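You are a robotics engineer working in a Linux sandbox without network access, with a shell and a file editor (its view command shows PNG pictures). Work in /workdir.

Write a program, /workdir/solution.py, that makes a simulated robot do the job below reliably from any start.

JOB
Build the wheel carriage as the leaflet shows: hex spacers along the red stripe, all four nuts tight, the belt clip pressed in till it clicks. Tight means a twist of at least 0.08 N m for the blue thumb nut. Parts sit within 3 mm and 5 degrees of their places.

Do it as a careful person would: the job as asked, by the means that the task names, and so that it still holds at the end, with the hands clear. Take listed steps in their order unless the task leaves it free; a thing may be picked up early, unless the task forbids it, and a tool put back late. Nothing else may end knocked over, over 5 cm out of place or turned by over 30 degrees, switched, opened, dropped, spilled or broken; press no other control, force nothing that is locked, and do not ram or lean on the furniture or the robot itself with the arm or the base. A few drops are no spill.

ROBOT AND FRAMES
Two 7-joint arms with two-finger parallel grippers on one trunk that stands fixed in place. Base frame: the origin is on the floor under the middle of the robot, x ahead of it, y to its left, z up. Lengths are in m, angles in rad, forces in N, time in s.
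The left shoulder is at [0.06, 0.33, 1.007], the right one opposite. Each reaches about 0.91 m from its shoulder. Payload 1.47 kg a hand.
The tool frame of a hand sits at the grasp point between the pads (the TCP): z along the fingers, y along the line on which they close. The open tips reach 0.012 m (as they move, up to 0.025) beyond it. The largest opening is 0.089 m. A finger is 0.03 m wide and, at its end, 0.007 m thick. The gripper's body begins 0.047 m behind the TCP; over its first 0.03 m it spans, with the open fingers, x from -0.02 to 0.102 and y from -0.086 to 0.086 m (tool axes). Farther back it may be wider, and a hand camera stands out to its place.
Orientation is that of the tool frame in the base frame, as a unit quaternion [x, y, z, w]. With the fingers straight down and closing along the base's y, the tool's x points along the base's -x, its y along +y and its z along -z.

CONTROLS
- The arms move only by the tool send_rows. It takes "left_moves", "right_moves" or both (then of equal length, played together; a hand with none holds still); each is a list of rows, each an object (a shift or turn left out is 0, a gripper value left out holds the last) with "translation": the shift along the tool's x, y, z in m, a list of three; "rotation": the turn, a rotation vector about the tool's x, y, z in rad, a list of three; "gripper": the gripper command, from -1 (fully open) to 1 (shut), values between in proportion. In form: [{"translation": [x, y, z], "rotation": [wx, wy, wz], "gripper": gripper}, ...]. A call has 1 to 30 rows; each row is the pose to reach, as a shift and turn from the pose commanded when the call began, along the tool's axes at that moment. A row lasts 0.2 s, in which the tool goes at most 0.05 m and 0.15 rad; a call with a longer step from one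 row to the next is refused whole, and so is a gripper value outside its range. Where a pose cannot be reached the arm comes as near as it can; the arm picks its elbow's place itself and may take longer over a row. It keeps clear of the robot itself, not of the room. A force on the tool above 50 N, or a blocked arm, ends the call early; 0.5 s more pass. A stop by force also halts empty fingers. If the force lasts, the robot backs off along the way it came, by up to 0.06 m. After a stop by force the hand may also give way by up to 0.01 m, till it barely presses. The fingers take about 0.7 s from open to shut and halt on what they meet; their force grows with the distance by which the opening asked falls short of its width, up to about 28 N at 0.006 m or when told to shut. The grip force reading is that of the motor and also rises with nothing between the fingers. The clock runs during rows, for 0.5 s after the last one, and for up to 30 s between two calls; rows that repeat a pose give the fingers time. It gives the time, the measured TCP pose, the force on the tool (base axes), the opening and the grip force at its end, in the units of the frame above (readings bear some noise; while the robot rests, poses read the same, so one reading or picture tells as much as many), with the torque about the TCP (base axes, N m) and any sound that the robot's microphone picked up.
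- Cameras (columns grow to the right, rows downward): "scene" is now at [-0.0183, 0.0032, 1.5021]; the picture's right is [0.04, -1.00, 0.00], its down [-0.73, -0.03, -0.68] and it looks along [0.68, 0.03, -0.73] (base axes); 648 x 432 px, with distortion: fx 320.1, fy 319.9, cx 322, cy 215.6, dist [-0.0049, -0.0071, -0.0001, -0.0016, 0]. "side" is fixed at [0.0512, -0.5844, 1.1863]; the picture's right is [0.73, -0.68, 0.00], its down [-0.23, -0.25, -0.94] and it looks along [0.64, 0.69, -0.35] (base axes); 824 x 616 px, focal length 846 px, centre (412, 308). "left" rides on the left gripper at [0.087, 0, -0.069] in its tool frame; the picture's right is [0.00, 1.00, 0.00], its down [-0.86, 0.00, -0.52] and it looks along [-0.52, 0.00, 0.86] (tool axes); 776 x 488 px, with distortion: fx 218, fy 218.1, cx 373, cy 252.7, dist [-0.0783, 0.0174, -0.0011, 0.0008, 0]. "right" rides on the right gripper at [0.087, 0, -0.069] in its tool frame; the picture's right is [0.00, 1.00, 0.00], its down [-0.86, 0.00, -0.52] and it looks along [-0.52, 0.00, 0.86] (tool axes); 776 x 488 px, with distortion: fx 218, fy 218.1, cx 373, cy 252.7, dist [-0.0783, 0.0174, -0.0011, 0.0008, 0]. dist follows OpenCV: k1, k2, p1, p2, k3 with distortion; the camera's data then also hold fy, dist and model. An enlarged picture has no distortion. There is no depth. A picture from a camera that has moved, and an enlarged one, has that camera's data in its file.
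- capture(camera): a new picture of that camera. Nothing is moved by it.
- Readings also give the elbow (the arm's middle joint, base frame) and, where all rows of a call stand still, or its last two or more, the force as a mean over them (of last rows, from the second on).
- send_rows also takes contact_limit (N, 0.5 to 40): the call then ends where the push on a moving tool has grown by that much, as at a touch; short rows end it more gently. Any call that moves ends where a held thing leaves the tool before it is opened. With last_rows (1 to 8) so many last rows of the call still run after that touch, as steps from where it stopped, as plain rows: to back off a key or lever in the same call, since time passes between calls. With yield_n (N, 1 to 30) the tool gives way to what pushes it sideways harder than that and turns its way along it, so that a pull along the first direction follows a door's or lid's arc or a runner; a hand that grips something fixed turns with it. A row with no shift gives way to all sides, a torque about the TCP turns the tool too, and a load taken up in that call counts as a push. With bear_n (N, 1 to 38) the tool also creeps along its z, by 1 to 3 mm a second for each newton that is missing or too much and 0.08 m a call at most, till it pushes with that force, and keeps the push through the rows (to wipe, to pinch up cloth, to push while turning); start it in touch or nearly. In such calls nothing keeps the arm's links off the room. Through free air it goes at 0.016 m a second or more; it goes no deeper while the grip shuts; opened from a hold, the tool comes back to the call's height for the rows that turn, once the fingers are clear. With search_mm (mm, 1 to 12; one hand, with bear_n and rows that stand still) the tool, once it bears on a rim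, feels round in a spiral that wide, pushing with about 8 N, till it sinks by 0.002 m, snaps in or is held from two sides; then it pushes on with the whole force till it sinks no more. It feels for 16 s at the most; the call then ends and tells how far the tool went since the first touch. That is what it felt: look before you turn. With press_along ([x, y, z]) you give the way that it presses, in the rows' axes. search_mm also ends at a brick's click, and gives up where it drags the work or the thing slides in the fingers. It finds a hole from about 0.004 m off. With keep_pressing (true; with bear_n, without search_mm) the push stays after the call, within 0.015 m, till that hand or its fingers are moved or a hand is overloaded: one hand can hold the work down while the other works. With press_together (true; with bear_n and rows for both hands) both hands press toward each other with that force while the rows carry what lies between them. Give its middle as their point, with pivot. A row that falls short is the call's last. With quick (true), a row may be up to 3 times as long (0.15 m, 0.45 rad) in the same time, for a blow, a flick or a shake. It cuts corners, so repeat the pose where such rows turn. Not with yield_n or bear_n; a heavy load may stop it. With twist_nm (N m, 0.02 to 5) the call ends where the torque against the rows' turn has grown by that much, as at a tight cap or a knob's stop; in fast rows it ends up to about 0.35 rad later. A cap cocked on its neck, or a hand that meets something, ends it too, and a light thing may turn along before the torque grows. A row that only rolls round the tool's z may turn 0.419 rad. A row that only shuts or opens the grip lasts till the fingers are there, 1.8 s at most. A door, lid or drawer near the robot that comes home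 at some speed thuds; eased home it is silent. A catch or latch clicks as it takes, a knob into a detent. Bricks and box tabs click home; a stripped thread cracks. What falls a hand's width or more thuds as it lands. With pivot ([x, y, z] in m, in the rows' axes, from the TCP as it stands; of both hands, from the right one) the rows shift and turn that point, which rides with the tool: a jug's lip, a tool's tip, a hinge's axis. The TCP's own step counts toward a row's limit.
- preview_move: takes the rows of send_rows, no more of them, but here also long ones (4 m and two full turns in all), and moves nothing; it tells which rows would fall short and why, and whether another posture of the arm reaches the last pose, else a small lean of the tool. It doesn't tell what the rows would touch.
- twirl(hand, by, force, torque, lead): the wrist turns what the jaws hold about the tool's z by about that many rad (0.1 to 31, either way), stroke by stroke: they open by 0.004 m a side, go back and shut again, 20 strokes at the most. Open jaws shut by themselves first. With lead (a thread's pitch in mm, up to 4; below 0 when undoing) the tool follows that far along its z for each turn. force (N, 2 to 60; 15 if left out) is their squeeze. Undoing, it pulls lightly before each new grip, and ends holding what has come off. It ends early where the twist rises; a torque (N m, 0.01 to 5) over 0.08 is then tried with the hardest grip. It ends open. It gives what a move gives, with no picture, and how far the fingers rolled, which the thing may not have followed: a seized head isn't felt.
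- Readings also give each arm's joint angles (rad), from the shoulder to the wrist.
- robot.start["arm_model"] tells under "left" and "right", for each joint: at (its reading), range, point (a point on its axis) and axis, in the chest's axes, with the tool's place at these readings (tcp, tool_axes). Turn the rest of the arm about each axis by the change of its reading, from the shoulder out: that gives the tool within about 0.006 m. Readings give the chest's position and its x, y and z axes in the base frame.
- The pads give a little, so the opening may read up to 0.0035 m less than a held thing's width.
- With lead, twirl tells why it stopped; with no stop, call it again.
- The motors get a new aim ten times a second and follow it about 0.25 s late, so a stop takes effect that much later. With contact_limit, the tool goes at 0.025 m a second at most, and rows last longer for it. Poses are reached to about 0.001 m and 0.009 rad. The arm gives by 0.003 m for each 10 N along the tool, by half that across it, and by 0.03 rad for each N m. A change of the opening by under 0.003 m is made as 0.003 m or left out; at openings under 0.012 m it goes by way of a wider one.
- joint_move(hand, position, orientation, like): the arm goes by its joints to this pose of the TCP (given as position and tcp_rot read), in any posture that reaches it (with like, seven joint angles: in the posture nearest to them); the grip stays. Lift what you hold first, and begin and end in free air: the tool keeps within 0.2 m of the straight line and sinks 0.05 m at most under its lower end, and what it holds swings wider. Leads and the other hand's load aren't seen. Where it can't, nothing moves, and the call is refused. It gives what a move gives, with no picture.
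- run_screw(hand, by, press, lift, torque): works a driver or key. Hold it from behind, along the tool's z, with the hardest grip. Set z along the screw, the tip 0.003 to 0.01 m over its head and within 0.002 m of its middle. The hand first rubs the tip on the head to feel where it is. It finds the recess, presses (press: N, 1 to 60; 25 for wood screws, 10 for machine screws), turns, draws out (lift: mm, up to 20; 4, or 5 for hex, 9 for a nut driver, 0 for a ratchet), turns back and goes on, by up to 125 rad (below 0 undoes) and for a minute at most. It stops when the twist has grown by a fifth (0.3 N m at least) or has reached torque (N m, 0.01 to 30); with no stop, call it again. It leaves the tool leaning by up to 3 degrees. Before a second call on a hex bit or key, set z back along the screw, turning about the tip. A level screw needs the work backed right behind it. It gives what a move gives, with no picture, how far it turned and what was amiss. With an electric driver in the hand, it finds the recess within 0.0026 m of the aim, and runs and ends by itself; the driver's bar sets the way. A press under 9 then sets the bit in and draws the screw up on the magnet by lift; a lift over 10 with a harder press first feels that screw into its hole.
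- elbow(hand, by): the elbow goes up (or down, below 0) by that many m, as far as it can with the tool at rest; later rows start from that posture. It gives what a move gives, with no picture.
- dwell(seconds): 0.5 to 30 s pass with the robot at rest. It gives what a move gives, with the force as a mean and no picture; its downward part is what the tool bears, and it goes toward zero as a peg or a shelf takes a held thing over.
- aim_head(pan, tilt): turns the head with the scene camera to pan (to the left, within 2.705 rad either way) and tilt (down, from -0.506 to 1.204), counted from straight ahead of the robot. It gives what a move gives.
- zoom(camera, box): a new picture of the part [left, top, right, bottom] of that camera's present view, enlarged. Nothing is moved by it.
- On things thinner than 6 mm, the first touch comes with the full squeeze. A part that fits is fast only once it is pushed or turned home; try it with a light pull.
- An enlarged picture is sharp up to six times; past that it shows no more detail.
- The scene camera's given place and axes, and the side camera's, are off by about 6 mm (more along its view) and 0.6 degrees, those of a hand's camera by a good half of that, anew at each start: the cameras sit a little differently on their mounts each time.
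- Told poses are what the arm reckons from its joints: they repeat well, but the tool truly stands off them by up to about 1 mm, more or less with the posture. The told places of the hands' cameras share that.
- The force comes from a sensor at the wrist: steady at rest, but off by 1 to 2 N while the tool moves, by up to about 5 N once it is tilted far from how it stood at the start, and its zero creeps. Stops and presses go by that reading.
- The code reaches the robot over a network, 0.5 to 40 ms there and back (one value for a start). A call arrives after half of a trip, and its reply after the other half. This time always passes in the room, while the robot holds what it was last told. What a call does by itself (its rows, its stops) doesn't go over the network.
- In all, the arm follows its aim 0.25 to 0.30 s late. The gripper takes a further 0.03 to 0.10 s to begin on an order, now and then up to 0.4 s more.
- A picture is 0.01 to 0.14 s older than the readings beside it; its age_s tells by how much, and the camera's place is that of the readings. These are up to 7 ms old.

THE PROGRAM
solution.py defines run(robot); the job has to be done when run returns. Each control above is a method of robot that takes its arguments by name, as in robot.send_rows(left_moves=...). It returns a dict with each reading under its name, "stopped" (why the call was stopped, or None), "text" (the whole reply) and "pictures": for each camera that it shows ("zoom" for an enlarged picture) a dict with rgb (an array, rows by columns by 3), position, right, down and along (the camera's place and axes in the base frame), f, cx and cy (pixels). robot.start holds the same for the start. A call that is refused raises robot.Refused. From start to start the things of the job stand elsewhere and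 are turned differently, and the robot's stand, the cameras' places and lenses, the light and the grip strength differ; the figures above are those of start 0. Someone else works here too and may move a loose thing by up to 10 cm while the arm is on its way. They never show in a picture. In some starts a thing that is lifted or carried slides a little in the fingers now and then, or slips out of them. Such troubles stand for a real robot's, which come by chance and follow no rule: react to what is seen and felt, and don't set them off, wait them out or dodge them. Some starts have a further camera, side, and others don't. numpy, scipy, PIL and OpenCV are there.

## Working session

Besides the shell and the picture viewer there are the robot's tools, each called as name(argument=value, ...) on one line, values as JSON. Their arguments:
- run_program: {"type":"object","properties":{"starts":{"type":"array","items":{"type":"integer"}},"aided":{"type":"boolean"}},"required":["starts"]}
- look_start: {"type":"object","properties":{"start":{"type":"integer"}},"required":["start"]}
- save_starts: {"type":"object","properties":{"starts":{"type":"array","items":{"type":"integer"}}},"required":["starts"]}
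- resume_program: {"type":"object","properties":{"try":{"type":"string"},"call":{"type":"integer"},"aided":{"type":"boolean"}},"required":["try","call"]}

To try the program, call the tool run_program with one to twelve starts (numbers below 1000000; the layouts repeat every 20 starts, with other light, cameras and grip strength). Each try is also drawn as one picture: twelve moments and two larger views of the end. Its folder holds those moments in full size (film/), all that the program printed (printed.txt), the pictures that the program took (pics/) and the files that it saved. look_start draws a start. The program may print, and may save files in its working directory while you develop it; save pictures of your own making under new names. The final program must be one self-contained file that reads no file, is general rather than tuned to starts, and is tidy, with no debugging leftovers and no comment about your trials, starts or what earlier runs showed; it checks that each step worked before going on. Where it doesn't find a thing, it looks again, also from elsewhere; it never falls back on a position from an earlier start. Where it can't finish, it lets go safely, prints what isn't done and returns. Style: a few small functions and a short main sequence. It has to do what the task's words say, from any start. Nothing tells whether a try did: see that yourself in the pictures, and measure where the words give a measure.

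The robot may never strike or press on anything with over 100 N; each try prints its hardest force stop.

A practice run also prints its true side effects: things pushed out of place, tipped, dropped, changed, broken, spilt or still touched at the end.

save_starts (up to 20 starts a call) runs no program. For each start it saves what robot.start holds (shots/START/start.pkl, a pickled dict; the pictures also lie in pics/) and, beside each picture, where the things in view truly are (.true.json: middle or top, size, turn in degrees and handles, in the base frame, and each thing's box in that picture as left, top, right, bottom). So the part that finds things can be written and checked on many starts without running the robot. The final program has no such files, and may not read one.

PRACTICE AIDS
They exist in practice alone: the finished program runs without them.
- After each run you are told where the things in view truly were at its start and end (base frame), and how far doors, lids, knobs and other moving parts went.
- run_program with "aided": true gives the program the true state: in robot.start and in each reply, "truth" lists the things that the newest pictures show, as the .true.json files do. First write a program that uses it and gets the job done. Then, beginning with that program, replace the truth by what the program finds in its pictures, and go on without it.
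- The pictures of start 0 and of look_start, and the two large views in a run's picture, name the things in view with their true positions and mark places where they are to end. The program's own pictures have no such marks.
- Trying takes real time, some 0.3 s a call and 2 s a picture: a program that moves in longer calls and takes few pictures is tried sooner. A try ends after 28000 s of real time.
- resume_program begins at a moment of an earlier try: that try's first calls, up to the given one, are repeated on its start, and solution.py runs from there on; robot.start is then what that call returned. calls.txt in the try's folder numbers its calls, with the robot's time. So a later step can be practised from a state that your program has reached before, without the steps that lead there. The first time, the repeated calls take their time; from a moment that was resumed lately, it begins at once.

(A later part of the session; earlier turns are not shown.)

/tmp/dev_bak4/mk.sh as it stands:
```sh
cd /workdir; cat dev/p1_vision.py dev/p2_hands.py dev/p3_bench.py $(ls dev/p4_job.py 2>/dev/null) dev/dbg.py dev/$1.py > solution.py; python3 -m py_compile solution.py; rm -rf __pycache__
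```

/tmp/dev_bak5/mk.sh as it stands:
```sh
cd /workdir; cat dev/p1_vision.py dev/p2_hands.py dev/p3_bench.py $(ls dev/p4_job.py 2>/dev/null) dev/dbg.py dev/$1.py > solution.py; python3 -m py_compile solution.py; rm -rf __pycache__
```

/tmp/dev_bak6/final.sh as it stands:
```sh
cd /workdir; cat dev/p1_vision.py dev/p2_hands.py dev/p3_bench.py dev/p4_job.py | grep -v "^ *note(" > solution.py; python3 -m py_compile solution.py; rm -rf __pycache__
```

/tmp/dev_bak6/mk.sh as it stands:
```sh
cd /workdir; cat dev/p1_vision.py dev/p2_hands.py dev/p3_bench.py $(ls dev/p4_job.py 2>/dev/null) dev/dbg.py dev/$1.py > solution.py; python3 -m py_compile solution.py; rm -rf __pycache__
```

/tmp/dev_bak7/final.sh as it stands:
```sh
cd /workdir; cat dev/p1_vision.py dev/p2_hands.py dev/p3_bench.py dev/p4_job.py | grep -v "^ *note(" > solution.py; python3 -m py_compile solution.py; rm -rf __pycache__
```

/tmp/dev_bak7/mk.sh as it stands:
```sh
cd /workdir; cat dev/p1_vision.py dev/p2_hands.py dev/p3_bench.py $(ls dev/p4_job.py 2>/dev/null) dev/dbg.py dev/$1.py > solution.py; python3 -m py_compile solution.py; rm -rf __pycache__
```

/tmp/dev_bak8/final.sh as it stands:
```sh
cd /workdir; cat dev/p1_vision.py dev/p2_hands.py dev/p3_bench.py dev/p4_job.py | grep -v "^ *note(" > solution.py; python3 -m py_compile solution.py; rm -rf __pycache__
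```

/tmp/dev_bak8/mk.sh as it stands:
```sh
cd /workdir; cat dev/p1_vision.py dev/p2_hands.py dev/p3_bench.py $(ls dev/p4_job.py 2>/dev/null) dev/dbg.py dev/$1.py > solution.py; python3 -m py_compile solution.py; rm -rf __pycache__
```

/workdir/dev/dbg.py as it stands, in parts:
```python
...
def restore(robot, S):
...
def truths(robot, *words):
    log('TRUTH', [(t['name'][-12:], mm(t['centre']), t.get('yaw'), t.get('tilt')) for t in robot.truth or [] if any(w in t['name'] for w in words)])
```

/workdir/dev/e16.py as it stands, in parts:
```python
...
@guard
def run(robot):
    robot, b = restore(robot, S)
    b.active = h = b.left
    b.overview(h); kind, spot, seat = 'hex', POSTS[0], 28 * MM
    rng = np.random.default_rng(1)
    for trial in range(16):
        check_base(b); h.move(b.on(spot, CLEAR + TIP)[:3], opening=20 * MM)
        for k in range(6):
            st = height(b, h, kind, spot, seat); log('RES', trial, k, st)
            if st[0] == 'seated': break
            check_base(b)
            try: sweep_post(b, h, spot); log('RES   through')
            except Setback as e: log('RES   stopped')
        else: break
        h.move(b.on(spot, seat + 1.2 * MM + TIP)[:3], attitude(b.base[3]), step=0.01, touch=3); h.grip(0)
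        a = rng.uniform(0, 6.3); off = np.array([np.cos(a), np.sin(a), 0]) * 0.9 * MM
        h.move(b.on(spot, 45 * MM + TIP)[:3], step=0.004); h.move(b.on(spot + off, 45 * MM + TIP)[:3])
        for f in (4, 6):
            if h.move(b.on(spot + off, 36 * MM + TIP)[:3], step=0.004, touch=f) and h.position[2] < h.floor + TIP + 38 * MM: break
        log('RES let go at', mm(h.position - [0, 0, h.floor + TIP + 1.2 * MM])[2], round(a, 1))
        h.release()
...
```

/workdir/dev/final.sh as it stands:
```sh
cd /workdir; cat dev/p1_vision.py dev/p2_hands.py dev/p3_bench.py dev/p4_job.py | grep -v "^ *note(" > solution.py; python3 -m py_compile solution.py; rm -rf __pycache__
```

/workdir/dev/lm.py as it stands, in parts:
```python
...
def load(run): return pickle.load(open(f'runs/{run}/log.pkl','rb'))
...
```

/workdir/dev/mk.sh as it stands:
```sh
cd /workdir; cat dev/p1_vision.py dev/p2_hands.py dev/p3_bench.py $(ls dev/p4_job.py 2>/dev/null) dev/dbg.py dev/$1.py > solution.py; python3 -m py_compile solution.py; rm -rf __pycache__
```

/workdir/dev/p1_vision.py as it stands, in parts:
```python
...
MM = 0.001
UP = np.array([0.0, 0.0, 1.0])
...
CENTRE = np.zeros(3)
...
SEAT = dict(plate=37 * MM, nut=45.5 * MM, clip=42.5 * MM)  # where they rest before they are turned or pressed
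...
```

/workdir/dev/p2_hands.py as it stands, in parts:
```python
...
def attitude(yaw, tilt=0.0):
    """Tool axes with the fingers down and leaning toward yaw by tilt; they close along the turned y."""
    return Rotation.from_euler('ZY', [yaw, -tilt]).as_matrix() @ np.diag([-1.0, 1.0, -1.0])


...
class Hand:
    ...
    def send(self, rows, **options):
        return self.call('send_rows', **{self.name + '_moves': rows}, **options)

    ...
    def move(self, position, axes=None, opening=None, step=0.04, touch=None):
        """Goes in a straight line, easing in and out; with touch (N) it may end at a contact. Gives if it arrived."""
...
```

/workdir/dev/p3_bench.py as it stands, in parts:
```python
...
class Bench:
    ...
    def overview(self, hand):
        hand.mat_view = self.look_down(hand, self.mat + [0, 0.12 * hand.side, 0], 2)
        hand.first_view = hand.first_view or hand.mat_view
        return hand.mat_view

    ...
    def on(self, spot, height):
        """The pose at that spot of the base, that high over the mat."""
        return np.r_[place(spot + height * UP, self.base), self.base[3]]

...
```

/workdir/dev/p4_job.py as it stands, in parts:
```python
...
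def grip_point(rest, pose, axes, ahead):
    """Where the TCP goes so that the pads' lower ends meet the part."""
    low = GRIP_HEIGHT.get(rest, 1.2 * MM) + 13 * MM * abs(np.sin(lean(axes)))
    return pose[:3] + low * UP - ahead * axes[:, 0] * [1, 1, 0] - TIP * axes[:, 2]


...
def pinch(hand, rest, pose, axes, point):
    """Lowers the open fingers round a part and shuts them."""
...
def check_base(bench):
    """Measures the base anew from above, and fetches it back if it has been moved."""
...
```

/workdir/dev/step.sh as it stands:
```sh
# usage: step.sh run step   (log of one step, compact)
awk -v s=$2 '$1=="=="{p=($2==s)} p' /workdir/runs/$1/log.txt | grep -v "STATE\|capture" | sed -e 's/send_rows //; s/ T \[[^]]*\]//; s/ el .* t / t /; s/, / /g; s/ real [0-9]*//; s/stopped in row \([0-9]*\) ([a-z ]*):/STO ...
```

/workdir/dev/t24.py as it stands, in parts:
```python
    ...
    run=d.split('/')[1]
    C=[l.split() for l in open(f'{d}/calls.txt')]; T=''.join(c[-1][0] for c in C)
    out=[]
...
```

View /workdir/dev/m.png

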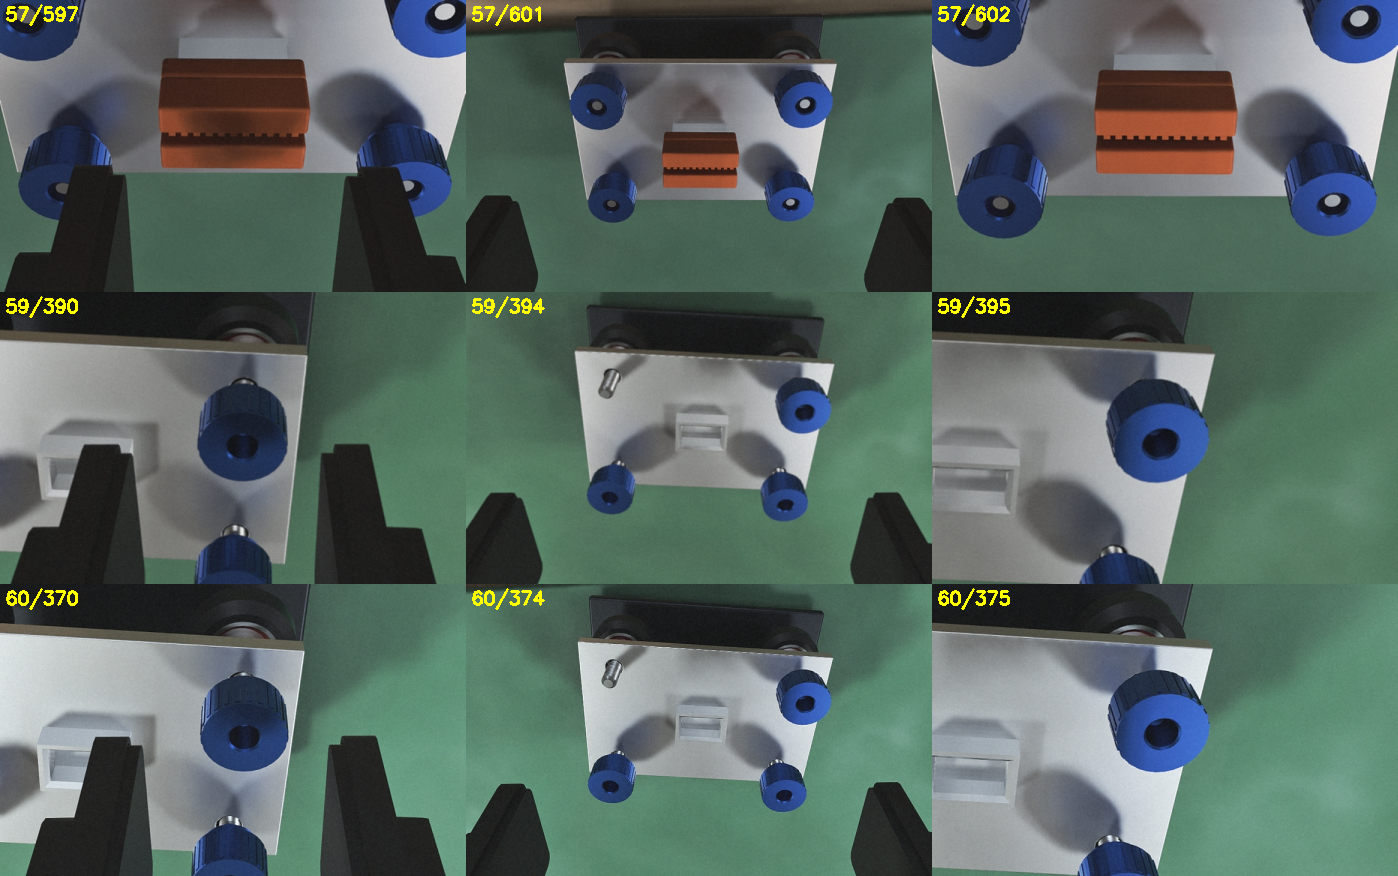

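View /workdir/runs/034_start57/film.png

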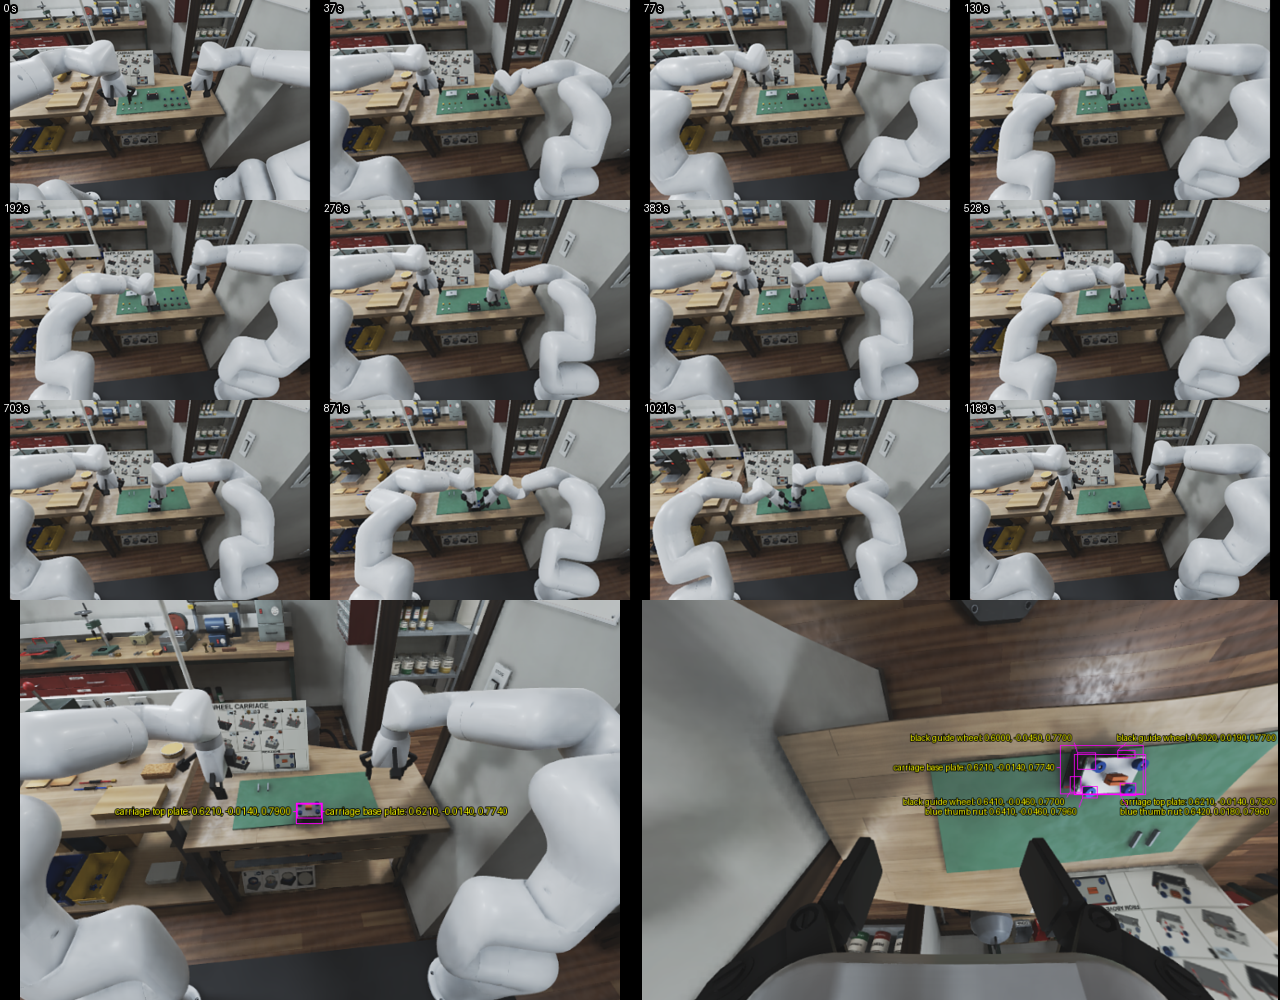

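```bash
cd /workdir; grep -ho "'heard': [^}]*" runs/*/log.txt | sed 's/[0-9.]\+/N/g' | cut -c1-110 | sort | uniq -c | sort -rn | head; python3 - <<'E'
import glob
for d in sorted(glob.glob('/workdir/runs/034_*')):
    C=[l.split() for l in open(d+'/calls.txt')]; T=''.join(c[-1][0] for c in C)
    print(d[-7:],T[-22:])
import pickle,numpy as np
M=pickle.load(open('/workdir/dev/mounts.pkl','rb'))['034_start57']
S=[[0.707,-0.014,float(M[0][1])],[0.621,-0.014,float(M[0][1]),-0.03],[(m.tolist(),float(f),None) for m,f in M],True,21]
open('/workdir/dev/e17.py','w').write('''@guard
def run(robot):
    robot, b = restore(robot, S)
    b.active = h = b.right
    b.overview(h); check_base(b); h = b.active
    truths(robot, 'clip', 'nut', 'plate')
    pose = b.on(CENTRE, SEAT['clip']); axes = attitude(b.base[3])
    pinch(h, 'clip', pose, axes, grip_point('clip', pose, axes, 0))
    h.move(h.position + 12 * MM * UP, step=0.003)
    robot.dwell(seconds=1); robot.capture(camera='right'); truths(robot, 'clip', 'nut', 'plate')
S = '''+repr(S)+'\n')
E
sh dev/mk.sh e17
```

```text
     13 'heard': 'snap'
      3 'heard': 'thud'
start52 zszzssszsszzssssssszss
start53 zszzssszsszzssssszssss
start55 zszzssszsszzsssszsssss
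start56 zszzssszsszzsssszsssss
start57 ssszsszzsssssszssszzss
start58 zzssszsszzssssssszssss
start59 zzszzssszsszzsssszssss
start60 zzssszsszzsssssszsssss
start61 zzzzzzzzzzzzzzzzzzzzss
start62 zszzssszsszzssssssszss
start63 zzssszsszzssssssszssss
start67 zzszzssszsszzsssszssss
```

resume_program(try="034_start57", call=604, aided=true)

```text
start 57: the program ran to its end; ended at 1205 s after 13 calls; force stops 0; side effects: carriage clip is still touched; picture: runs/037_start57/film.png
truly, at the start (base frame, m): carriage base plate middle [0.748, -0.008, 0.774], turned -89.0 degrees; round spacer middle [0.631, 0.086, 0.752], turned -89.0 degrees; round spacer middle [0.63, 0.178, 0.752], turned -89.0 degrees; black guide wheel middle [0.639, -0.099, 0.753], turned -89.0 degrees; round spacer middle [0.63, 0.132, 0.752], turned -89.0 degrees; round spacer middle [0.629, 0.224, 0.752], turned -89.0 degrees; black guide wheel middle [0.64, -0.154, 0.753], turned -89.0 degrees; brass hex spacer middle [0.686, 0.087, 0.752], turned -89.0 degrees; brass hex spacer middle [0.685, 0.179, 0.752], turned -89.0 degrees; black guide wheel middle [0.641, -0.209, 0.753], turned -89.0 degrees; brass hex spacer middle [0.685, 0.133, 0.752], turned -89.0 degrees; brass hex spacer middle [0.684, 0.225, 0.752], turned -89.0 degrees; black guide wheel middle [0.641, -0.264, 0.753], turned -89.0 degrees; carriage top plate middle [0.8, 0.168, 0.762], turned -89.0 degrees; blue thumb nut middle [0.704, -0.103, 0.754], turned -89.0 degrees; blue thumb nut middle [0.705, -0.155, 0.754], turned -89.0 degrees
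truly, at the end (base frame, m): carriage base plate middle [0.622, -0.014, 0.785], turned -91.0 degrees; round spacer middle [0.603, 0.019, 0.771], turned -72.0 degrees; round spacer middle [0.602, 0.019, 0.791], turned -80.0 degrees; black guide wheel middle [0.643, 0.018, 0.781], turned -107.0 degrees; round spacer middle [0.601, -0.045, 0.771], turned -74.0 degrees; round spacer middle [0.601, -0.045, 0.791], turned -85.0 degrees; black guide wheel middle [0.641, -0.046, 0.781], turned -101.0 degrees; brass hex spacer middle [0.643, 0.018, 0.771], turned -93.0 degrees; brass hex spacer middle [0.643, 0.018, 0.791], turned -93.0 degrees; black guide wheel middle [0.603, 0.019, 0.781], turned -142.0 degrees; brass hex spacer middle [0.641, -0.046, 0.771], turned -90.0 degrees; brass hex spacer middle [0.641, -0.046, 0.791], turned -89.0 degrees; black guide wheel middle [0.601, -0.045, 0.781], turned -2.0 degrees; carriage top plate middle [0.622, -0.014, 0.801], turned -92.0 degrees; blue thumb nut middle [0.643, 0.018, 0.806], turned -98.0 degrees; blue thumb nut middle [0.641, -0.046, 0.806], turned -102.0 degrees
```

```bash
cd /workdir; sh dev/final.sh; grep -v "    fit\|STATE" runs/037_start57/log.txt | sed -e 's/send_rows //; s/ el .* t / t /; s/, / /g; s/ real [0-9]*//' | cut -c1-400 | tail -12
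```

```text
4 right 8  p [647.2 -174.0 966.9] e [-0.1 -14.9 -0.5] F [0.3 -0.3 -0.8] T [0.03 0.03 0.02] w 88.7 0.0 t 1191.8  
5 zoom right 
6 right 12  p [622.0 -14.2 847.5] e [-2.2 -0.2 0.1] F [0.4 0.1 -0.5] T [-0.01 0.07 0.0] w 88.7 0.0 t 1194.9  
7 zoom right 
TRUTH [('e base plate' [621.0 -14.0 774.0] -91.0 0) ('ge top plate' [621.0 -14.0 790.0] -92.0 0) ('ue thumb nut' [642.0 18.0 796.0] -97.0 0) ('ue thumb nut' [641.0 -46.0 796.0] -102.0 0)]
8 right 4  p [620.4 -15.3 847.5] e [-2.1 0.3 0.1] F [0.1 0.0 -0.8] T [0.0 0.04 0.01] w 34.0 0.0 t 1197.2  
9 right 10 {'contact_limit': 3} p [620.6 -15.3 825.1] e [-2.1 -0.2 0.1] F [0.2 -0.3 -0.3] T [0.04 0.03 0.01] w 34.0 0.0 t 1199.8  
10 right 1  p [620.7 -15.3 825.2] e [-2.1 -0.2 0.1] F [0.1 -0.2 -0.2] T [0.03 0.03 0.01] w 24.0 27.7 t 1200.8  
11 right 10  p [621.0 -14.9 836.5] e [-2.1 -0.2 0.1] F [0.2 -0.1 -3.9] T [0.01 0.05 0.01] w 24.0 27.8 t 1203.4  
12 dwell right 0 {'seconds': 1} p [621.0 -14.9 836.5] e [-2.1 -0.2 0.1] F [0.1 -0.3 -4.1] T [0.03 0.04 0.01] w 24.0 27.7 t 1204.9  
13 capture right 
TRUTH [('e base plate' [622.0 -14.0 785.0] -91.0 0) ('ge top plate' [622.0 -14.0 801.0] -92.0 0) ('ue thumb nut' [643.0 18.0 806.0] -98.0 0) ('ue thumb nut' [641.0 -46.0 806.0] -102.0 0)]
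```

```bash
cd /workdir; sh dev/final.sh; diff solution.py /tmp/sol_034.py | head -30; grep -n "note(\|log(\|open(\|dev only" solution.py; awk 'length>120' solution.py | wc -l; cp solution.py /tmp/sol_038.py; tail -8 solution.py
```

```text
1060,1067d1059
< def sweep_post(bench, hand, spot):
<     """Runs the fingertips down both sides of a post's thread, at whose lower end a part may hang."""
<     hand.move(bench.on(spot, CLEAR + TIP)[:3], opening=8 * MM)
<     through = hand.move(bench.on(spot, 41 * MM + TIP)[:3], step=4 * MM, touch=10)
<     hand.release()
<     expect(through, 'a part is stuck on its post')
< 
< 
1071c1063
<         hand = check_base(bench)
---
>         return is_seated(bench, check_base(bench), kind, spot, seat)
1075,1077d1066
<     if kind in SLIDING:
<         sweep_post(bench, hand, spot)
<     return is_seated(bench, hand, kind, spot, seat)
309:    ratio = np.log((near + 10.0) / (around + 10.0))
735:    return np.mean(abs(np.log((now + 20.0) / (then + 20.0))).max(2))
0


def run(robot):
    bench = Bench(robot)
    to_do = steps(bench)
    while to_do and attempt(bench, *to_do[0]):
        to_do.pop(0)
    print('Not done: ' + ', '.join(name for name, *_ in to_do) + '.' if to_do else 'The wheel carriage is built.')
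```

run_program(starts=[64,65,66,68,69,70,71,72,73,74,81], aided=false)

```text
start 64: the program ran to its end; ended at 1198 s after 588 calls; force stops 0; side effects: none; picture: runs/038_start64/film.png
truly, at the start (base frame, m): carriage base plate middle [0.75, 0.01, 0.774], turned -90.0 degrees; round spacer middle [0.635, 0.105, 0.752], turned -90.0 degrees; round spacer middle [0.635, 0.197, 0.752], turned -90.0 degrees; black guide wheel middle [0.64, -0.08, 0.753], turned -90.0 degrees; round spacer middle [0.635, 0.151, 0.752], turned -90.0 degrees; round spacer middle [0.635, 0.243, 0.752], turned -90.0 degrees; black guide wheel middle [0.64, -0.135, 0.753], turned -90.0 degrees; brass hex spacer middle [0.69, 0.105, 0.752], turned -90.0 degrees; brass hex spacer middle [0.69, 0.197, 0.752], turned -90.0 degrees; black guide wheel middle [0.64, -0.19, 0.753], turned -90.0 degrees; brass hex spacer middle [0.69, 0.151, 0.752], turned -90.0 degrees; brass hex spacer middle [0.69, 0.243, 0.752], turned -90.0 degrees; black guide wheel middle [0.64, -0.245, 0.753], turned -90.0 degrees; carriage top plate middle [0.805, 0.185, 0.762], turned -90.0 degrees; blue thumb nut middle [0.705, -0.085, 0.754], turned -90.0 degrees; blue thumb nut middle [0.705, -0.137, 0.754], turned -90.0 degrees
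truly, at the end (base frame, m): carriage base plate middle [0.624, 0.01, 0.774], turned -93.0 degrees; round spacer middle [0.606, 0.043, 0.76], turned -77.0 degrees; round spacer middle [0.605, 0.043, 0.78], turned -85.0 degrees; black guide wheel middle [0.646, 0.041, 0.77], turned -116.0 degrees; round spacer middle [0.602, -0.021, 0.76], turned -81.0 degrees; round spacer middle [0.603, -0.021, 0.78], turned -89.0 degrees; black guide wheel middle [0.643, -0.023, 0.77], turned -105.0 degrees; brass hex spacer middle [0.646, 0.041, 0.76], turned -93.0 degrees; brass hex spacer middle [0.646, 0.041, 0.78], turned -95.0 degrees; black guide wheel middle [0.606, 0.043, 0.77], turned -102.0 degrees; brass hex spacer middle [0.643, -0.023, 0.76], turned -92.0 degrees; brass hex spacer middle [0.643, -0.023, 0.78], turned -91.0 degrees; black guide wheel middle [0.603, -0.021, 0.77], turned -10.0 degrees; carriage top plate middle [0.624, 0.01, 0.79], turned -93.0 degrees; blue thumb nut middle [0.645, 0.041, 0.796], turned -112.0 degrees; blue thumb nut middle [0.643, -0.023, 0.796], turned -104.0 degrees
Setback in fitting a hex spacer: the hex is not in its place.
The wheel carriage is built.

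start 65: the program ran to its end; ended at 1164 s after 578 calls; force stops 0; side effects: none; picture: runs/038_start65/film.png
truly, at the start (base frame, m): carriage base plate middle [0.733, -0.015, 0.774], turned -91.0 degrees; round spacer middle [0.619, 0.081, 0.752], turned -91.0 degrees; round spacer middle [0.62, 0.173, 0.752], turned -91.0 degrees; black guide wheel middle [0.622, -0.104, 0.753], turned -91.0 degrees; round spacer middle [0.619, 0.127, 0.752], turned -91.0 degrees; round spacer middle [0.62, 0.219, 0.752], turned -91.0 degrees; black guide wheel middle [0.621, -0.159, 0.753], turned -91.0 degrees; brass hex spacer middle [0.674, 0.081, 0.752], turned -91.0 degrees; brass hex spacer middle [0.675, 0.173, 0.752], turned -91.0 degrees; black guide wheel middle [0.62, -0.214, 0.753], turned -91.0 degrees; brass hex spacer middle [0.674, 0.127, 0.752], turned -91.0 degrees; brass hex spacer middle [0.675, 0.219, 0.752], turned -91.0 degrees; black guide wheel middle [0.62, -0.269, 0.753], turned -91.0 degrees; carriage top plate middle [0.79, 0.159, 0.762], turned -91.0 degrees; blue thumb nut middle [0.687, -0.109, 0.754], turned -91.0 degrees; blue thumb nut middle [0.686, -0.161, 0.754], turned -91.0 degrees
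truly, at the end (base frame, m): carriage base plate middle [0.628, -0.018, 0.774], turned -92.0 degrees; round spacer middle [0.609, 0.015, 0.76], turned -71.0 degrees; round spacer middle [0.609, 0.015, 0.78], turned -81.0 degrees; black guide wheel middle [0.649, 0.014, 0.77], turned -109.0 degrees; round spacer middle [0.606, -0.049, 0.76], turned -78.0 degrees; round spacer middle [0.606, -0.049, 0.78], turned -89.0 degrees; black guide wheel middle [0.647, -0.05, 0.77], turned -101.0 degrees; brass hex spacer middle [0.649, 0.014, 0.76], turned -93.0 degrees; brass hex spacer middle [0.649, 0.014, 0.78], turned -90.0 degrees; black guide wheel middle [0.609, 0.015, 0.77], turned -99.0 degrees; brass hex spacer middle [0.647, -0.05, 0.76], turned -94.0 degrees; brass hex spacer middle [0.646, -0.05, 0.78], turned -91.0 degrees; black guide wheel middle [0.606, -0.049, 0.77], turned -3.0 degrees; carriage top plate middle [0.628, -0.017, 0.79], turned -93.0 degrees; blue thumb nut middle [0.649, 0.014, 0.796], turned -107.0 degrees; blue thumb nut middle [0.646, -0.05, 0.796], turned -104.0 degrees
The wheel carriage is built.

start 66: the program ran to its end; ended at 1187 s after 598 calls; force stops 0; side effects: none; picture: runs/038_start66/film.png
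truly, at the start (base frame, m): carriage base plate middle [0.747, 0.015, 0.774], turned -89.0 degrees; round spacer middle [0.631, 0.109, 0.752], turned -89.0 degrees; round spacer middle [0.63, 0.201, 0.752], turned -89.0 degrees; black guide wheel middle [0.638, -0.076, 0.753], turned -89.0 degrees; round spacer middle [0.63, 0.155, 0.752], turned -89.0 degrees; round spacer middle [0.629, 0.247, 0.752], turned -89.0 degrees; black guide wheel middle [0.639, -0.131, 0.753], turned -89.0 degrees; brass hex spacer middle [0.686, 0.11, 0.752], turned -89.0 degrees; brass hex spacer middle [0.685, 0.202, 0.752], turned -89.0 degrees; black guide wheel middle [0.64, -0.186, 0.753], turned -89.0 degrees; brass hex spacer middle [0.685, 0.156, 0.752], turned -89.0 degrees; brass hex spacer middle [0.684, 0.248, 0.752], turned -89.0 degrees; black guide wheel middle [0.64, -0.241, 0.753], turned -89.0 degrees; carriage top plate middle [0.8, 0.191, 0.762], turned -89.0 degrees; blue thumb nut middle [0.703, -0.08, 0.754], turned -89.0 degrees; blue thumb nut middle [0.704, -0.132, 0.754], turned -89.0 degrees
truly, at the end (base frame, m): carriage base plate middle [0.625, 0.012, 0.774], turned -90.0 degrees; round spacer middle [0.605, 0.044, 0.76], turned -73.0 degrees; round spacer middle [0.605, 0.044, 0.78], turned -83.0 degrees; black guide wheel middle [0.645, 0.044, 0.77], turned -107.0 degrees; round spacer middle [0.605, -0.02, 0.76], turned -77.0 degrees; round spacer middle [0.605, -0.02, 0.78], turned -112.0 degrees; black guide wheel middle [0.645, -0.02, 0.77], turned -102.0 degrees; brass hex spacer middle [0.645, 0.044, 0.76], turned -92.0 degrees; brass hex spacer middle [0.646, 0.044, 0.78], turned -90.0 degrees; black guide wheel middle [0.605, 0.044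, 0.77], turned -100.0 degrees; brass hex spacer middle [0.645, -0.02, 0.76], turned -91.0 degrees; brass hex spacer middle [0.645, -0.02, 0.78], turned -92.0 degrees; black guide wheel middle [0.605, -0.02, 0.77], turned -1.0 degrees; carriage top plate middle [0.625, 0.012, 0.79], turned -91.0 degrees; blue thumb nut middle [0.645, 0.044, 0.796], turned -101.0 degrees; blue thumb nut middle [0.645, -0.02, 0.796], turned -101.0 degrees
Setback in fitting a round spacer: the grip missed the round.
The wheel carriage is built.

start 68: the program ran to its end; ended at 1370 s after 716 calls; force stops 0; side effects: none; picture: runs/038_start68/film.png
truly, at the start (base frame, m): carriage base plate middle [0.743, 0.008, 0.774], turned -92.0 degrees; round spacer middle [0.631, 0.108, 0.752], turned -92.0 degrees; round spacer middle [0.635, 0.2, 0.752], turned -92.0 degrees; black guide wheel middle [0.629, -0.077, 0.753], turned -92.0 degrees; round spacer middle [0.633, 0.154, 0.752], turned -92.0 degrees; round spacer middle [0.637, 0.246, 0.752], turned -92.0 degrees; black guide wheel middle [0.627, -0.132, 0.753], turned -92.0 degrees; brass hex spacer middle [0.686, 0.105, 0.752], turned -92.0 degrees; brass hex spacer middle [0.69, 0.197, 0.752], turned -92.0 degrees; black guide wheel middle [0.625, -0.187, 0.753], turned -92.0 degrees; brass hex spacer middle [0.688, 0.151, 0.752], turned -92.0 degrees; brass hex spacer middle [0.692, 0.243, 0.752], turned -92.0 degrees; black guide wheel middle [0.623, -0.242, 0.753], turned -92.0 degrees; carriage top plate middle [0.804, 0.181, 0.762], turned -92.0 degrees; blue thumb nut middle [0.694, -0.085, 0.754], turned -92.0 degrees; blue thumb nut middle [0.692, -0.137, 0.754], turned -92.0 degrees
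truly, at the end (base frame, m): carriage base plate middle [0.626, 0.009, 0.774], turned -95.0 degrees; round spacer middle [0.608, 0.043, 0.76], turned -79.0 degrees; round spacer middle [0.609, 0.042, 0.78], turned -89.0 degrees; black guide wheel middle [0.648, 0.039, 0.77], turned -117.0 degrees; round spacer middle [0.603, -0.021, 0.76], turned -87.0 degrees; round spacer middle [0.603, -0.021, 0.78], turned -94.0 degrees; black guide wheel middle [0.643, -0.025, 0.77], turned -110.0 degrees; brass hex spacer middle [0.643, -0.024, 0.78], turned 25.0 degrees; brass hex spacer middle [0.643, -0.025, 0.76], turned -94.0 degrees; black guide wheel middle [0.609, 0.043, 0.77], turned -109.0 degrees; brass hex spacer middle [0.648, 0.039, 0.76], turned -95.0 degrees; brass hex spacer middle [0.648, 0.039, 0.78], turned -94.0 degrees; black guide wheel middle [0.603, -0.021, 0.77], turned -23.0 degrees; carriage top plate middle [0.625, 0.008, 0.79], turned -95.0 degrees; blue thumb nut middle [0.648, 0.039, 0.796], turned -117.0 degrees; blue thumb nut middle [0.643, -0.025, 0.796], turned -109.0 degrees
Setback in fitting a hex spacer: a part slipped out of the fingers.
Setback in fitting a hex spacer: a part slipped out of the fingers.
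The wheel carriage is built.

start 69: the program ran to its end; ended at 1173 s after 578 calls; force stops 0; side effects: none; picture: runs/038_start69/film.png
truly, at the start (base frame, m): carriage base plate middle [0.73, 0.008, 0.774], turned -93.0 degrees; round spacer middle [0.62, 0.109, 0.752], turned -93.0 degrees; round spacer middle [0.624, 0.201, 0.752], turned -93.0 degrees; black guide wheel middle [0.616, -0.076, 0.753], turned -93.0 degrees; round spacer middle [0.622, 0.155, 0.752], turned -93.0 degrees; round spacer middle [0.626, 0.247, 0.752], turned -93.0 degrees; black guide wheel middle [0.614, -0.131, 0.753], turned -93.0 degrees; brass hex spacer middle [0.675, 0.106, 0.752], turned -93.0 degrees; brass hex spacer middle [0.679, 0.198, 0.752], turned -93.0 degrees; black guide wheel middle [0.611, -0.186, 0.753], turned -93.0 degrees; brass hex spacer middle [0.677, 0.152, 0.752], turned -93.0 degrees; brass hex spacer middle [0.681, 0.244, 0.752], turned -93.0 degrees; black guide wheel middle [0.608, -0.241, 0.753], turned -93.0 degrees; carriage top plate middle [0.793, 0.181, 0.762], turned -93.0 degrees; blue thumb nut middle [0.681, -0.084, 0.754], turned -93.0 degrees; blue thumb nut middle [0.678, -0.136, 0.754], turned -93.0 degrees
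truly, at the end (base frame, m): carriage base plate middle [0.624, 0.01, 0.774], turned -92.0 degrees; round spacer middle [0.605, 0.043, 0.76], turned -76.0 degrees; round spacer middle [0.605, 0.043, 0.78], turned -86.0 degrees; black guide wheel middle [0.645, 0.042, 0.77], turned -98.0 degrees; round spacer middle [0.603, -0.021, 0.76], turned -80.0 degrees; round spacer middle [0.603, -0.021, 0.78], turned -90.0 degrees; black guide wheel middle [0.643, -0.022, 0.77], turned -112.0 degrees; brass hex spacer middle [0.645, 0.042, 0.76], turned -90.0 degrees; brass hex spacer middle [0.645, 0.042, 0.78], turned -90.0 degrees; black guide wheel middle [0.605, 0.043, 0.77], turned -103.0 degrees; brass hex spacer middle [0.643, -0.023, 0.76], turned -93.0 degrees; brass hex spacer middle [0.643, -0.023, 0.78], turned -93.0 degrees; black guide wheel middle [0.603, -0.021, 0.77], turned -7.0 degrees; carriage top plate middle [0.624, 0.01, 0.79], turned -92.0 degrees; blue thumb nut middle [0.645, 0.041, 0.796], turned -111.0 degrees; blue thumb nut middle [0.643, -0.023, 0.796], turned -100.0 degrees
Setback in pressing the clip in: the clip is not in its place.
The wheel carriage is built.

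start 70: the program ran to its end; ended at 1201 s after 605 calls; force stops 0; side effects: none; picture: runs/038_start70/film.png
truly, at the start (base frame, m): carriage base plate middle [0.731, 0.007, 0.774], turned -95.0 degrees; round spacer middle [0.624, 0.111, 0.752], turned -95.0 degrees; round spacer middle [0.631, 0.203, 0.752], turned -95.0 degrees; black guide wheel middle [0.614, -0.074, 0.753], turned -95.0 degrees; round spacer middle [0.628, 0.157, 0.752], turned -95.0 degrees; round spacer middle [0.635, 0.249, 0.752], turned -95.0 degrees; black guide wheel middle [0.61, -0.129, 0.753], turned -95.0 degrees; brass hex spacer middle [0.679, 0.107, 0.752], turned -95.0 degrees; brass hex spacer middle [0.686, 0.198, 0.752], turned -95.0 degrees; black guide wheel middle [0.606, -0.183, 0.753], turned -95.0 degrees; brass hex spacer middle [0.682, 0.153, 0.752], turned -95.0 degrees; brass hex spacer middle [0.69, 0.244, 0.752], turned -95.0 degrees; black guide wheel middle [0.601, -0.238, 0.753], turned -95.0 degrees; carriage top plate middle [0.8, 0.177, 0.762], turned -95.0 degrees; blue thumb nut middle [0.679, -0.084, 0.754], turned -95.0 degrees; blue thumb nut middle [0.675, -0.136, 0.754], turned -95.0 degrees
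truly, at the end (base frame, m): carriage base plate middle [0.615, 0.01, 0.774], turned -95.0 degrees; round spacer middle [0.599, 0.044, 0.76], turned -83.0 degrees; round spacer middle [0.598, 0.044, 0.78], turned -100.0 degrees; black guide wheel middle [0.639, 0.04, 0.77], turned -109.0 degrees; round spacer middle [0.593, -0.02, 0.76], turned -87.0 degrees; round spacer middle [0.592, -0.02, 0.78], turned -103.0 degrees; black guide wheel middle [0.632, -0.023, 0.77], turned -116.0 degrees; brass hex spacer middle [0.639, 0.04, 0.76], turned -99.0 degrees; brass hex spacer middle [0.639, 0.04, 0.78], turned -103.0 degrees; black guide wheel middle [0.598, 0.044, 0.77], turned -109.0 degrees; brass hex spacer middle [0.632, -0.023, 0.76], turned -96.0 degrees; brass hex spacer middle [0.632, -0.023, 0.78], turned -92.0 degrees; black guide wheel middle [0.592, -0.02, 0.77], turned -13.0 degrees; carriage top plate middle [0.616, 0.01, 0.79], turned -95.0 degrees; blue thumb nut middle [0.638, 0.04, 0.796], turned -117.0 degrees; blue thumb nut middle [0.632, -0.024, 0.796], turned -114.0 degrees
Setback in fitting a hex spacer: the hex is not in its place.
Setback in fitting a round spacer: the round is not in its place.
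The wheel carriage is built.

start 71: the program ran to its end; ended at 1196 s after 602 calls; force stops 0; side effects: none; picture: runs/038_start71/film.png
truly, at the start (base frame, m): carriage base plate middle [0.744, -0.003, 0.774], turned -93.0 degrees; round spacer middle [0.633, 0.097, 0.752], turned -93.0 degrees; round spacer middle [0.637, 0.189, 0.752], turned -93.0 degrees; black guide wheel middle [0.629, -0.088, 0.753], turned -93.0 degrees; round spacer middle [0.635, 0.143, 0.752], turned -93.0 degrees; round spacer middle [0.64, 0.235, 0.752], turned -93.0 degrees; black guide wheel middle [0.627, -0.143, 0.753], turned -93.0 degrees; brass hex spacer middle [0.688, 0.095, 0.752], turned -93.0 degrees; brass hex spacer middle [0.692, 0.187, 0.752], turned -93.0 degrees; black guide wheel middle [0.624, -0.198, 0.753], turned -93.0 degrees; brass hex spacer middle [0.69, 0.141, 0.752], turned -93.0 degrees; brass hex spacer middle [0.694, 0.232, 0.752], turned -93.0 degrees; black guide wheel middle [0.622, -0.253, 0.753], turned -93.0 degrees; carriage top plate middle [0.807, 0.169, 0.762], turned -93.0 degrees; blue thumb nut middle [0.694, -0.096, 0.754], turned -93.0 degrees; blue thumb nut middle [0.692, -0.148, 0.754], turned -93.0 degrees
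truly, at the end (base frame, m): carriage base plate middle [0.632, -0.003, 0.774], turned -90.0 degrees; round spacer middle [0.612, 0.029, 0.76], turned -75.0 degrees; round spacer middle [0.612, 0.029, 0.78], turned -84.0 degrees; black guide wheel middle [0.653, 0.029, 0.77], turned -110.0 degrees; round spacer middle [0.612, -0.035, 0.76], turned -80.0 degrees; round spacer middle [0.612, -0.035, 0.78], turned -89.0 degrees; black guide wheel middle [0.652, -0.035, 0.77], turned -106.0 degrees; brass hex spacer middle [0.652, 0.029, 0.76], turned 151.0 degrees; brass hex spacer middle [0.653, 0.029, 0.78], turned -88.0 degrees; black guide wheel middle [0.612, 0.029, 0.77], turned -101.0 degrees; brass hex spacer middle [0.652, -0.035, 0.76], turned -91.0 degrees; brass hex spacer middle [0.652, -0.035, 0.78], turned -91.0 degrees; black guide wheel middle [0.612, -0.035, 0.77], turned -6.0 degrees; carriage top plate middle [0.633, -0.003, 0.79], turned -90.0 degrees; blue thumb nut middle [0.652, 0.029, 0.796], turned -109.0 degrees; blue thumb nut middle [0.652, -0.035, 0.796], turned -102.0 degrees
Setback in fitting a hex spacer: the grip missed the hex.
The wheel carriage is built.

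start 72: the program ran to its end; ended at 1302 s after 622 calls; force stops 0; side effects: none; picture: runs/038_start72/film.png
truly, at the start (base frame, m): carriage base plate middle [0.742, 0.011, 0.774], turned -89.0 degrees; round spacer middle [0.625, 0.104, 0.752], turned -89.0 degrees; round spacer middle [0.623, 0.196, 0.752], turned -89.0 degrees; black guide wheel middle [0.634, -0.081, 0.753], turned -89.0 degrees; round spacer middle [0.624, 0.15, 0.752], turned -89.0 degrees; round spacer middle [0.623, 0.242, 0.752], turned -89.0 degrees; black guide wheel middle [0.635, -0.136, 0.753], turned -89.0 degrees; brass hex spacer middle [0.68, 0.105, 0.752], turned -89.0 degrees; brass hex spacer middle [0.678, 0.197, 0.752], turned -89.0 degrees; black guide wheel middle [0.636, -0.191, 0.753], turned -89.0 degrees; brass hex spacer middle [0.679, 0.151, 0.752], turned -89.0 degrees; brass hex spacer middle [0.677, 0.243, 0.752], turned -89.0 degrees; black guide wheel middle [0.637, -0.246, 0.753], turned -89.0 degrees; carriage top plate middle [0.794, 0.187, 0.762], turned -89.0 degrees; blue thumb nut middle [0.699, -0.084, 0.754], turned -89.0 degrees; blue thumb nut middle [0.7, -0.136, 0.754], turned -89.0 degrees
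truly, at the end (base frame, m): carriage base plate middle [0.627, 0.016, 0.774], turned -106.0 degrees; round spacer middle [0.617, 0.053, 0.76], turned -104.0 degrees; round spacer middle [0.617, 0.053, 0.78], turned -111.0 degrees; black guide wheel middle [0.655, 0.042, 0.77], turned -122.0 degrees; round spacer middle [0.599, -0.008, 0.76], turned -94.0 degrees; round spacer middle [0.599, -0.008, 0.78], turned -96.0 degrees; black guide wheel middle [0.637, -0.02, 0.77], turned -118.0 degrees; brass hex spacer middle [0.655, 0.042, 0.76], turned -102.0 degrees; brass hex spacer middle [0.655, 0.042, 0.78], turned -108.0 degrees; black guide wheel middle [0.617, 0.053, 0.77], turned -111.0 degrees; brass hex spacer middle [0.637, -0.02, 0.76], turned -106.0 degrees; brass hex spacer middle [0.637, -0.02, 0.78], turned -106.0 degrees; black guide wheel middle [0.599, -0.009, 0.77], turned -35.0 degrees; carriage top plate middle [0.628, 0.017, 0.79], turned -106.0 degrees; blue thumb nut middle [0.655, 0.041, 0.796], turned -122.0 degrees; blue thumb nut middle [0.637, -0.02, 0.796], turned -119.0 degrees
Setback in starting a nut: the nut is not in its place.
Setback in tightening the right nuts: a nut is not tight.
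The wheel carriage is built.

start 73: the program ran to its end; ended at 1165 s after 577 calls; force stops 0; side effects: none; picture: runs/038_start73/film.png
truly, at the start (base frame, m): carriage base plate middle [0.74, -0.01, 0.774], turned -89.0 degrees; round spacer middle [0.624, 0.083, 0.752], turned -89.0 degrees; round spacer middle [0.622, 0.175, 0.752], turned -89.0 degrees; black guide wheel middle [0.632, -0.102, 0.753], turned -89.0 degrees; round spacer middle [0.623, 0.129, 0.752], turned -89.0 degrees; round spacer middle [0.621, 0.221, 0.752], turned -89.0 degrees; black guide wheel middle [0.633, -0.157, 0.753], turned -89.0 degrees; brass hex spacer middle [0.679, 0.084, 0.752], turned -89.0 degrees; brass hex spacer middle [0.677, 0.176, 0.752], turned -89.0 degrees; black guide wheel middle [0.634, -0.212, 0.753], turned -89.0 degrees; brass hex spacer middle [0.678, 0.13, 0.752], turned -89.0 degrees; brass hex spacer middle [0.676, 0.222, 0.752], turned -89.0 degrees; black guide wheel middle [0.635, -0.267, 0.753], turned -89.0 degrees; carriage top plate middle [0.792, 0.166, 0.762], turned -89.0 degrees; blue thumb nut middle [0.697, -0.106, 0.754], turned -89.0 degrees; blue thumb nut middle [0.698, -0.158, 0.754], turned -89.0 degrees
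truly, at the end (base frame, m): carriage base plate middle [0.626, -0.012, 0.774], turned -94.0 degrees; round spacer middle [0.608, 0.021, 0.76], turned -74.0 degrees; round spacer middle [0.608, 0.022, 0.78], turned -82.0 degrees; black guide wheel middle [0.648, 0.019, 0.77], turned -110.0 degrees; round spacer middle [0.604, -0.042, 0.76], turned -74.0 degrees; round spacer middle [0.604, -0.042, 0.78], turned -82.0 degrees; black guide wheel middle [0.644, -0.045, 0.77], turned -103.0 degrees; brass hex spacer middle [0.648, 0.019, 0.76], turned -94.0 degrees; brass hex spacer middle [0.648, 0.019, 0.78], turned -94.0 degrees; black guide wheel middle [0.608, 0.021, 0.77], turned -100.0 degrees; brass hex spacer middle [0.644, -0.045, 0.76], turned -94.0 degrees; brass hex spacer middle [0.644, -0.045, 0.78], turned -94.0 degrees; black guide wheel middle [0.604, -0.042, 0.77], turned -18.0 degrees; carriage top plate middle [0.627, -0.011, 0.79], turned -94.0 degrees; blue thumb nut middle [0.648, 0.019, 0.796], turned -108.0 degrees; blue thumb nut middle [0.644, -0.045, 0.796], turned -102.0 degrees
The wheel carriage is built.

start 74: the program ran to its end; ended at 1203 s after 580 calls; force stops 0; side effects: none; picture: runs/038_start74/film.png
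truly, at the start (base frame, m): carriage base plate middle [0.751, 0.004, 0.774], turned -90.0 degrees; round spacer middle [0.636, 0.099, 0.752], turned -90.0 degrees; round spacer middle [0.636, 0.191, 0.752], turned -90.0 degrees; black guide wheel middle [0.641, -0.086, 0.753], turned -90.0 degrees; round spacer middle [0.636, 0.145, 0.752], turned -90.0 degrees; round spacer middle [0.636, 0.237, 0.752], turned -90.0 degrees; black guide wheel middle [0.641, -0.141, 0.753], turned -90.0 degrees; brass hex spacer middle [0.691, 0.099, 0.752], turned -90.0 degrees; brass hex spacer middle [0.691, 0.191, 0.752], turned -90.0 degrees; black guide wheel middle [0.641, -0.196, 0.753], turned -90.0 degrees; brass hex spacer middle [0.691, 0.145, 0.752], turned -90.0 degrees; brass hex spacer middle [0.691, 0.237, 0.752], turned -90.0 degrees; black guide wheel middle [0.641, -0.251, 0.753], turned -90.0 degrees; carriage top plate middle [0.806, 0.179, 0.762], turned -90.0 degrees; blue thumb nut middle [0.706, -0.091, 0.754], turned -90.0 degrees; blue thumb nut middle [0.706, -0.143, 0.754], turned -90.0 degrees
truly, at the end (base frame, m): carriage base plate middle [0.626, 0.001, 0.774], turned -90.0 degrees; round spacer middle [0.605, 0.033, 0.76], turned -71.0 degrees; round spacer middle [0.605, 0.033, 0.78], turned -81.0 degrees; black guide wheel middle [0.646, 0.033, 0.77], turned -107.0 degrees; round spacer middle [0.605, -0.031, 0.76], turned -78.0 degrees; round spacer middle [0.606, -0.031, 0.78], turned -87.0 degrees; black guide wheel middle [0.646, -0.031, 0.77], turned -105.0 degrees; brass hex spacer middle [0.646, 0.033, 0.76], turned -89.0 degrees; brass hex spacer middle [0.646, 0.033, 0.78], turned -89.0 degrees; black guide wheel middle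 [0.605, 0.033, 0.77], turned -97.0 degrees; brass hex spacer middle [0.646, -0.031, 0.76], turned -90.0 degrees; brass hex spacer middle [0.646, -0.031, 0.78], turned -90.0 degrees; black guide wheel middle [0.605, -0.031, 0.77], turned -2.0 degrees; carriage top plate middle [0.626, 0.001, 0.79], turned -90.0 degrees; blue thumb nut middle [0.645, 0.033, 0.796], turned -109.0 degrees; blue thumb nut middle [0.646, -0.031, 0.796], turned -100.0 degrees
The wheel carriage is built.

start 81: the program ran to its end; ended at 1146 s after 576 calls; force stops 0; side effects: none; picture: runs/038_start81/film.png
truly, at the start (base frame, m): carriage base plate middle [0.729, -0.015, 0.774], turned -91.0 degrees; round spacer middle [0.617, 0.083, 0.752], turned -91.0 degrees; round spacer middle [0.619, 0.175, 0.752], turned -91.0 degrees; black guide wheel middle [0.617, -0.103, 0.753], turned -91.0 degrees; round spacer middle [0.618, 0.129, 0.752], turned -91.0 degrees; round spacer middle [0.62, 0.221, 0.752], turned -91.0 degrees; black guide wheel middle [0.616, -0.157, 0.753], turned -91.0 degrees; brass hex spacer middle [0.672, 0.081, 0.752], turned -91.0 degrees; brass hex spacer middle [0.674, 0.173, 0.752], turned -91.0 degrees; black guide wheel middle [0.615, -0.212, 0.753], turned -91.0 degrees; brass hex spacer middle [0.673, 0.127, 0.752], turned -91.0 degrees; brass hex spacer middle [0.675, 0.219, 0.752], turned -91.0 degrees; black guide wheel middle [0.614, -0.267, 0.753], turned -91.0 degrees; carriage top plate middle [0.788, 0.159, 0.762], turned -91.0 degrees; blue thumb nut middle [0.682, -0.109, 0.754], turned -91.0 degrees; blue thumb nut middle [0.681, -0.161, 0.754], turned -91.0 degrees
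truly, at the end (base frame, m): carriage base plate middle [0.62, -0.014, 0.774], turned -91.0 degrees; round spacer middle [0.601, 0.018, 0.76], turned -73.0 degrees; round spacer middle [0.601, 0.018, 0.78], turned -81.0 degrees; black guide wheel middle [0.641, 0.018, 0.77], turned -109.0 degrees; round spacer middle [0.6, -0.046, 0.76], turned -79.0 degrees; round spacer middle [0.6, -0.046, 0.78], turned -88.0 degrees; black guide wheel middle [0.64, -0.046, 0.77], turned -104.0 degrees; brass hex spacer middle [0.641, 0.018, 0.76], turned -89.0 degrees; brass hex spacer middle [0.641, 0.017, 0.78], turned -88.0 degrees; black guide wheel middle [0.601, 0.018, 0.77], turned -99.0 degrees; brass hex spacer middle [0.64, -0.046, 0.76], turned -89.0 degrees; brass hex spacer middle [0.64, -0.046, 0.78], turned -91.0 degrees; black guide wheel middle [0.6, -0.046, 0.77], turned -3.0 degrees; carriage top plate middle [0.621, -0.014, 0.79], turned -91.0 degrees; blue thumb nut middle [0.641, 0.017, 0.796], turned -107.0 degrees; blue thumb nut middle [0.64, -0.047, 0.796], turned -102.0 degrees
The wheel carriage is built.
```

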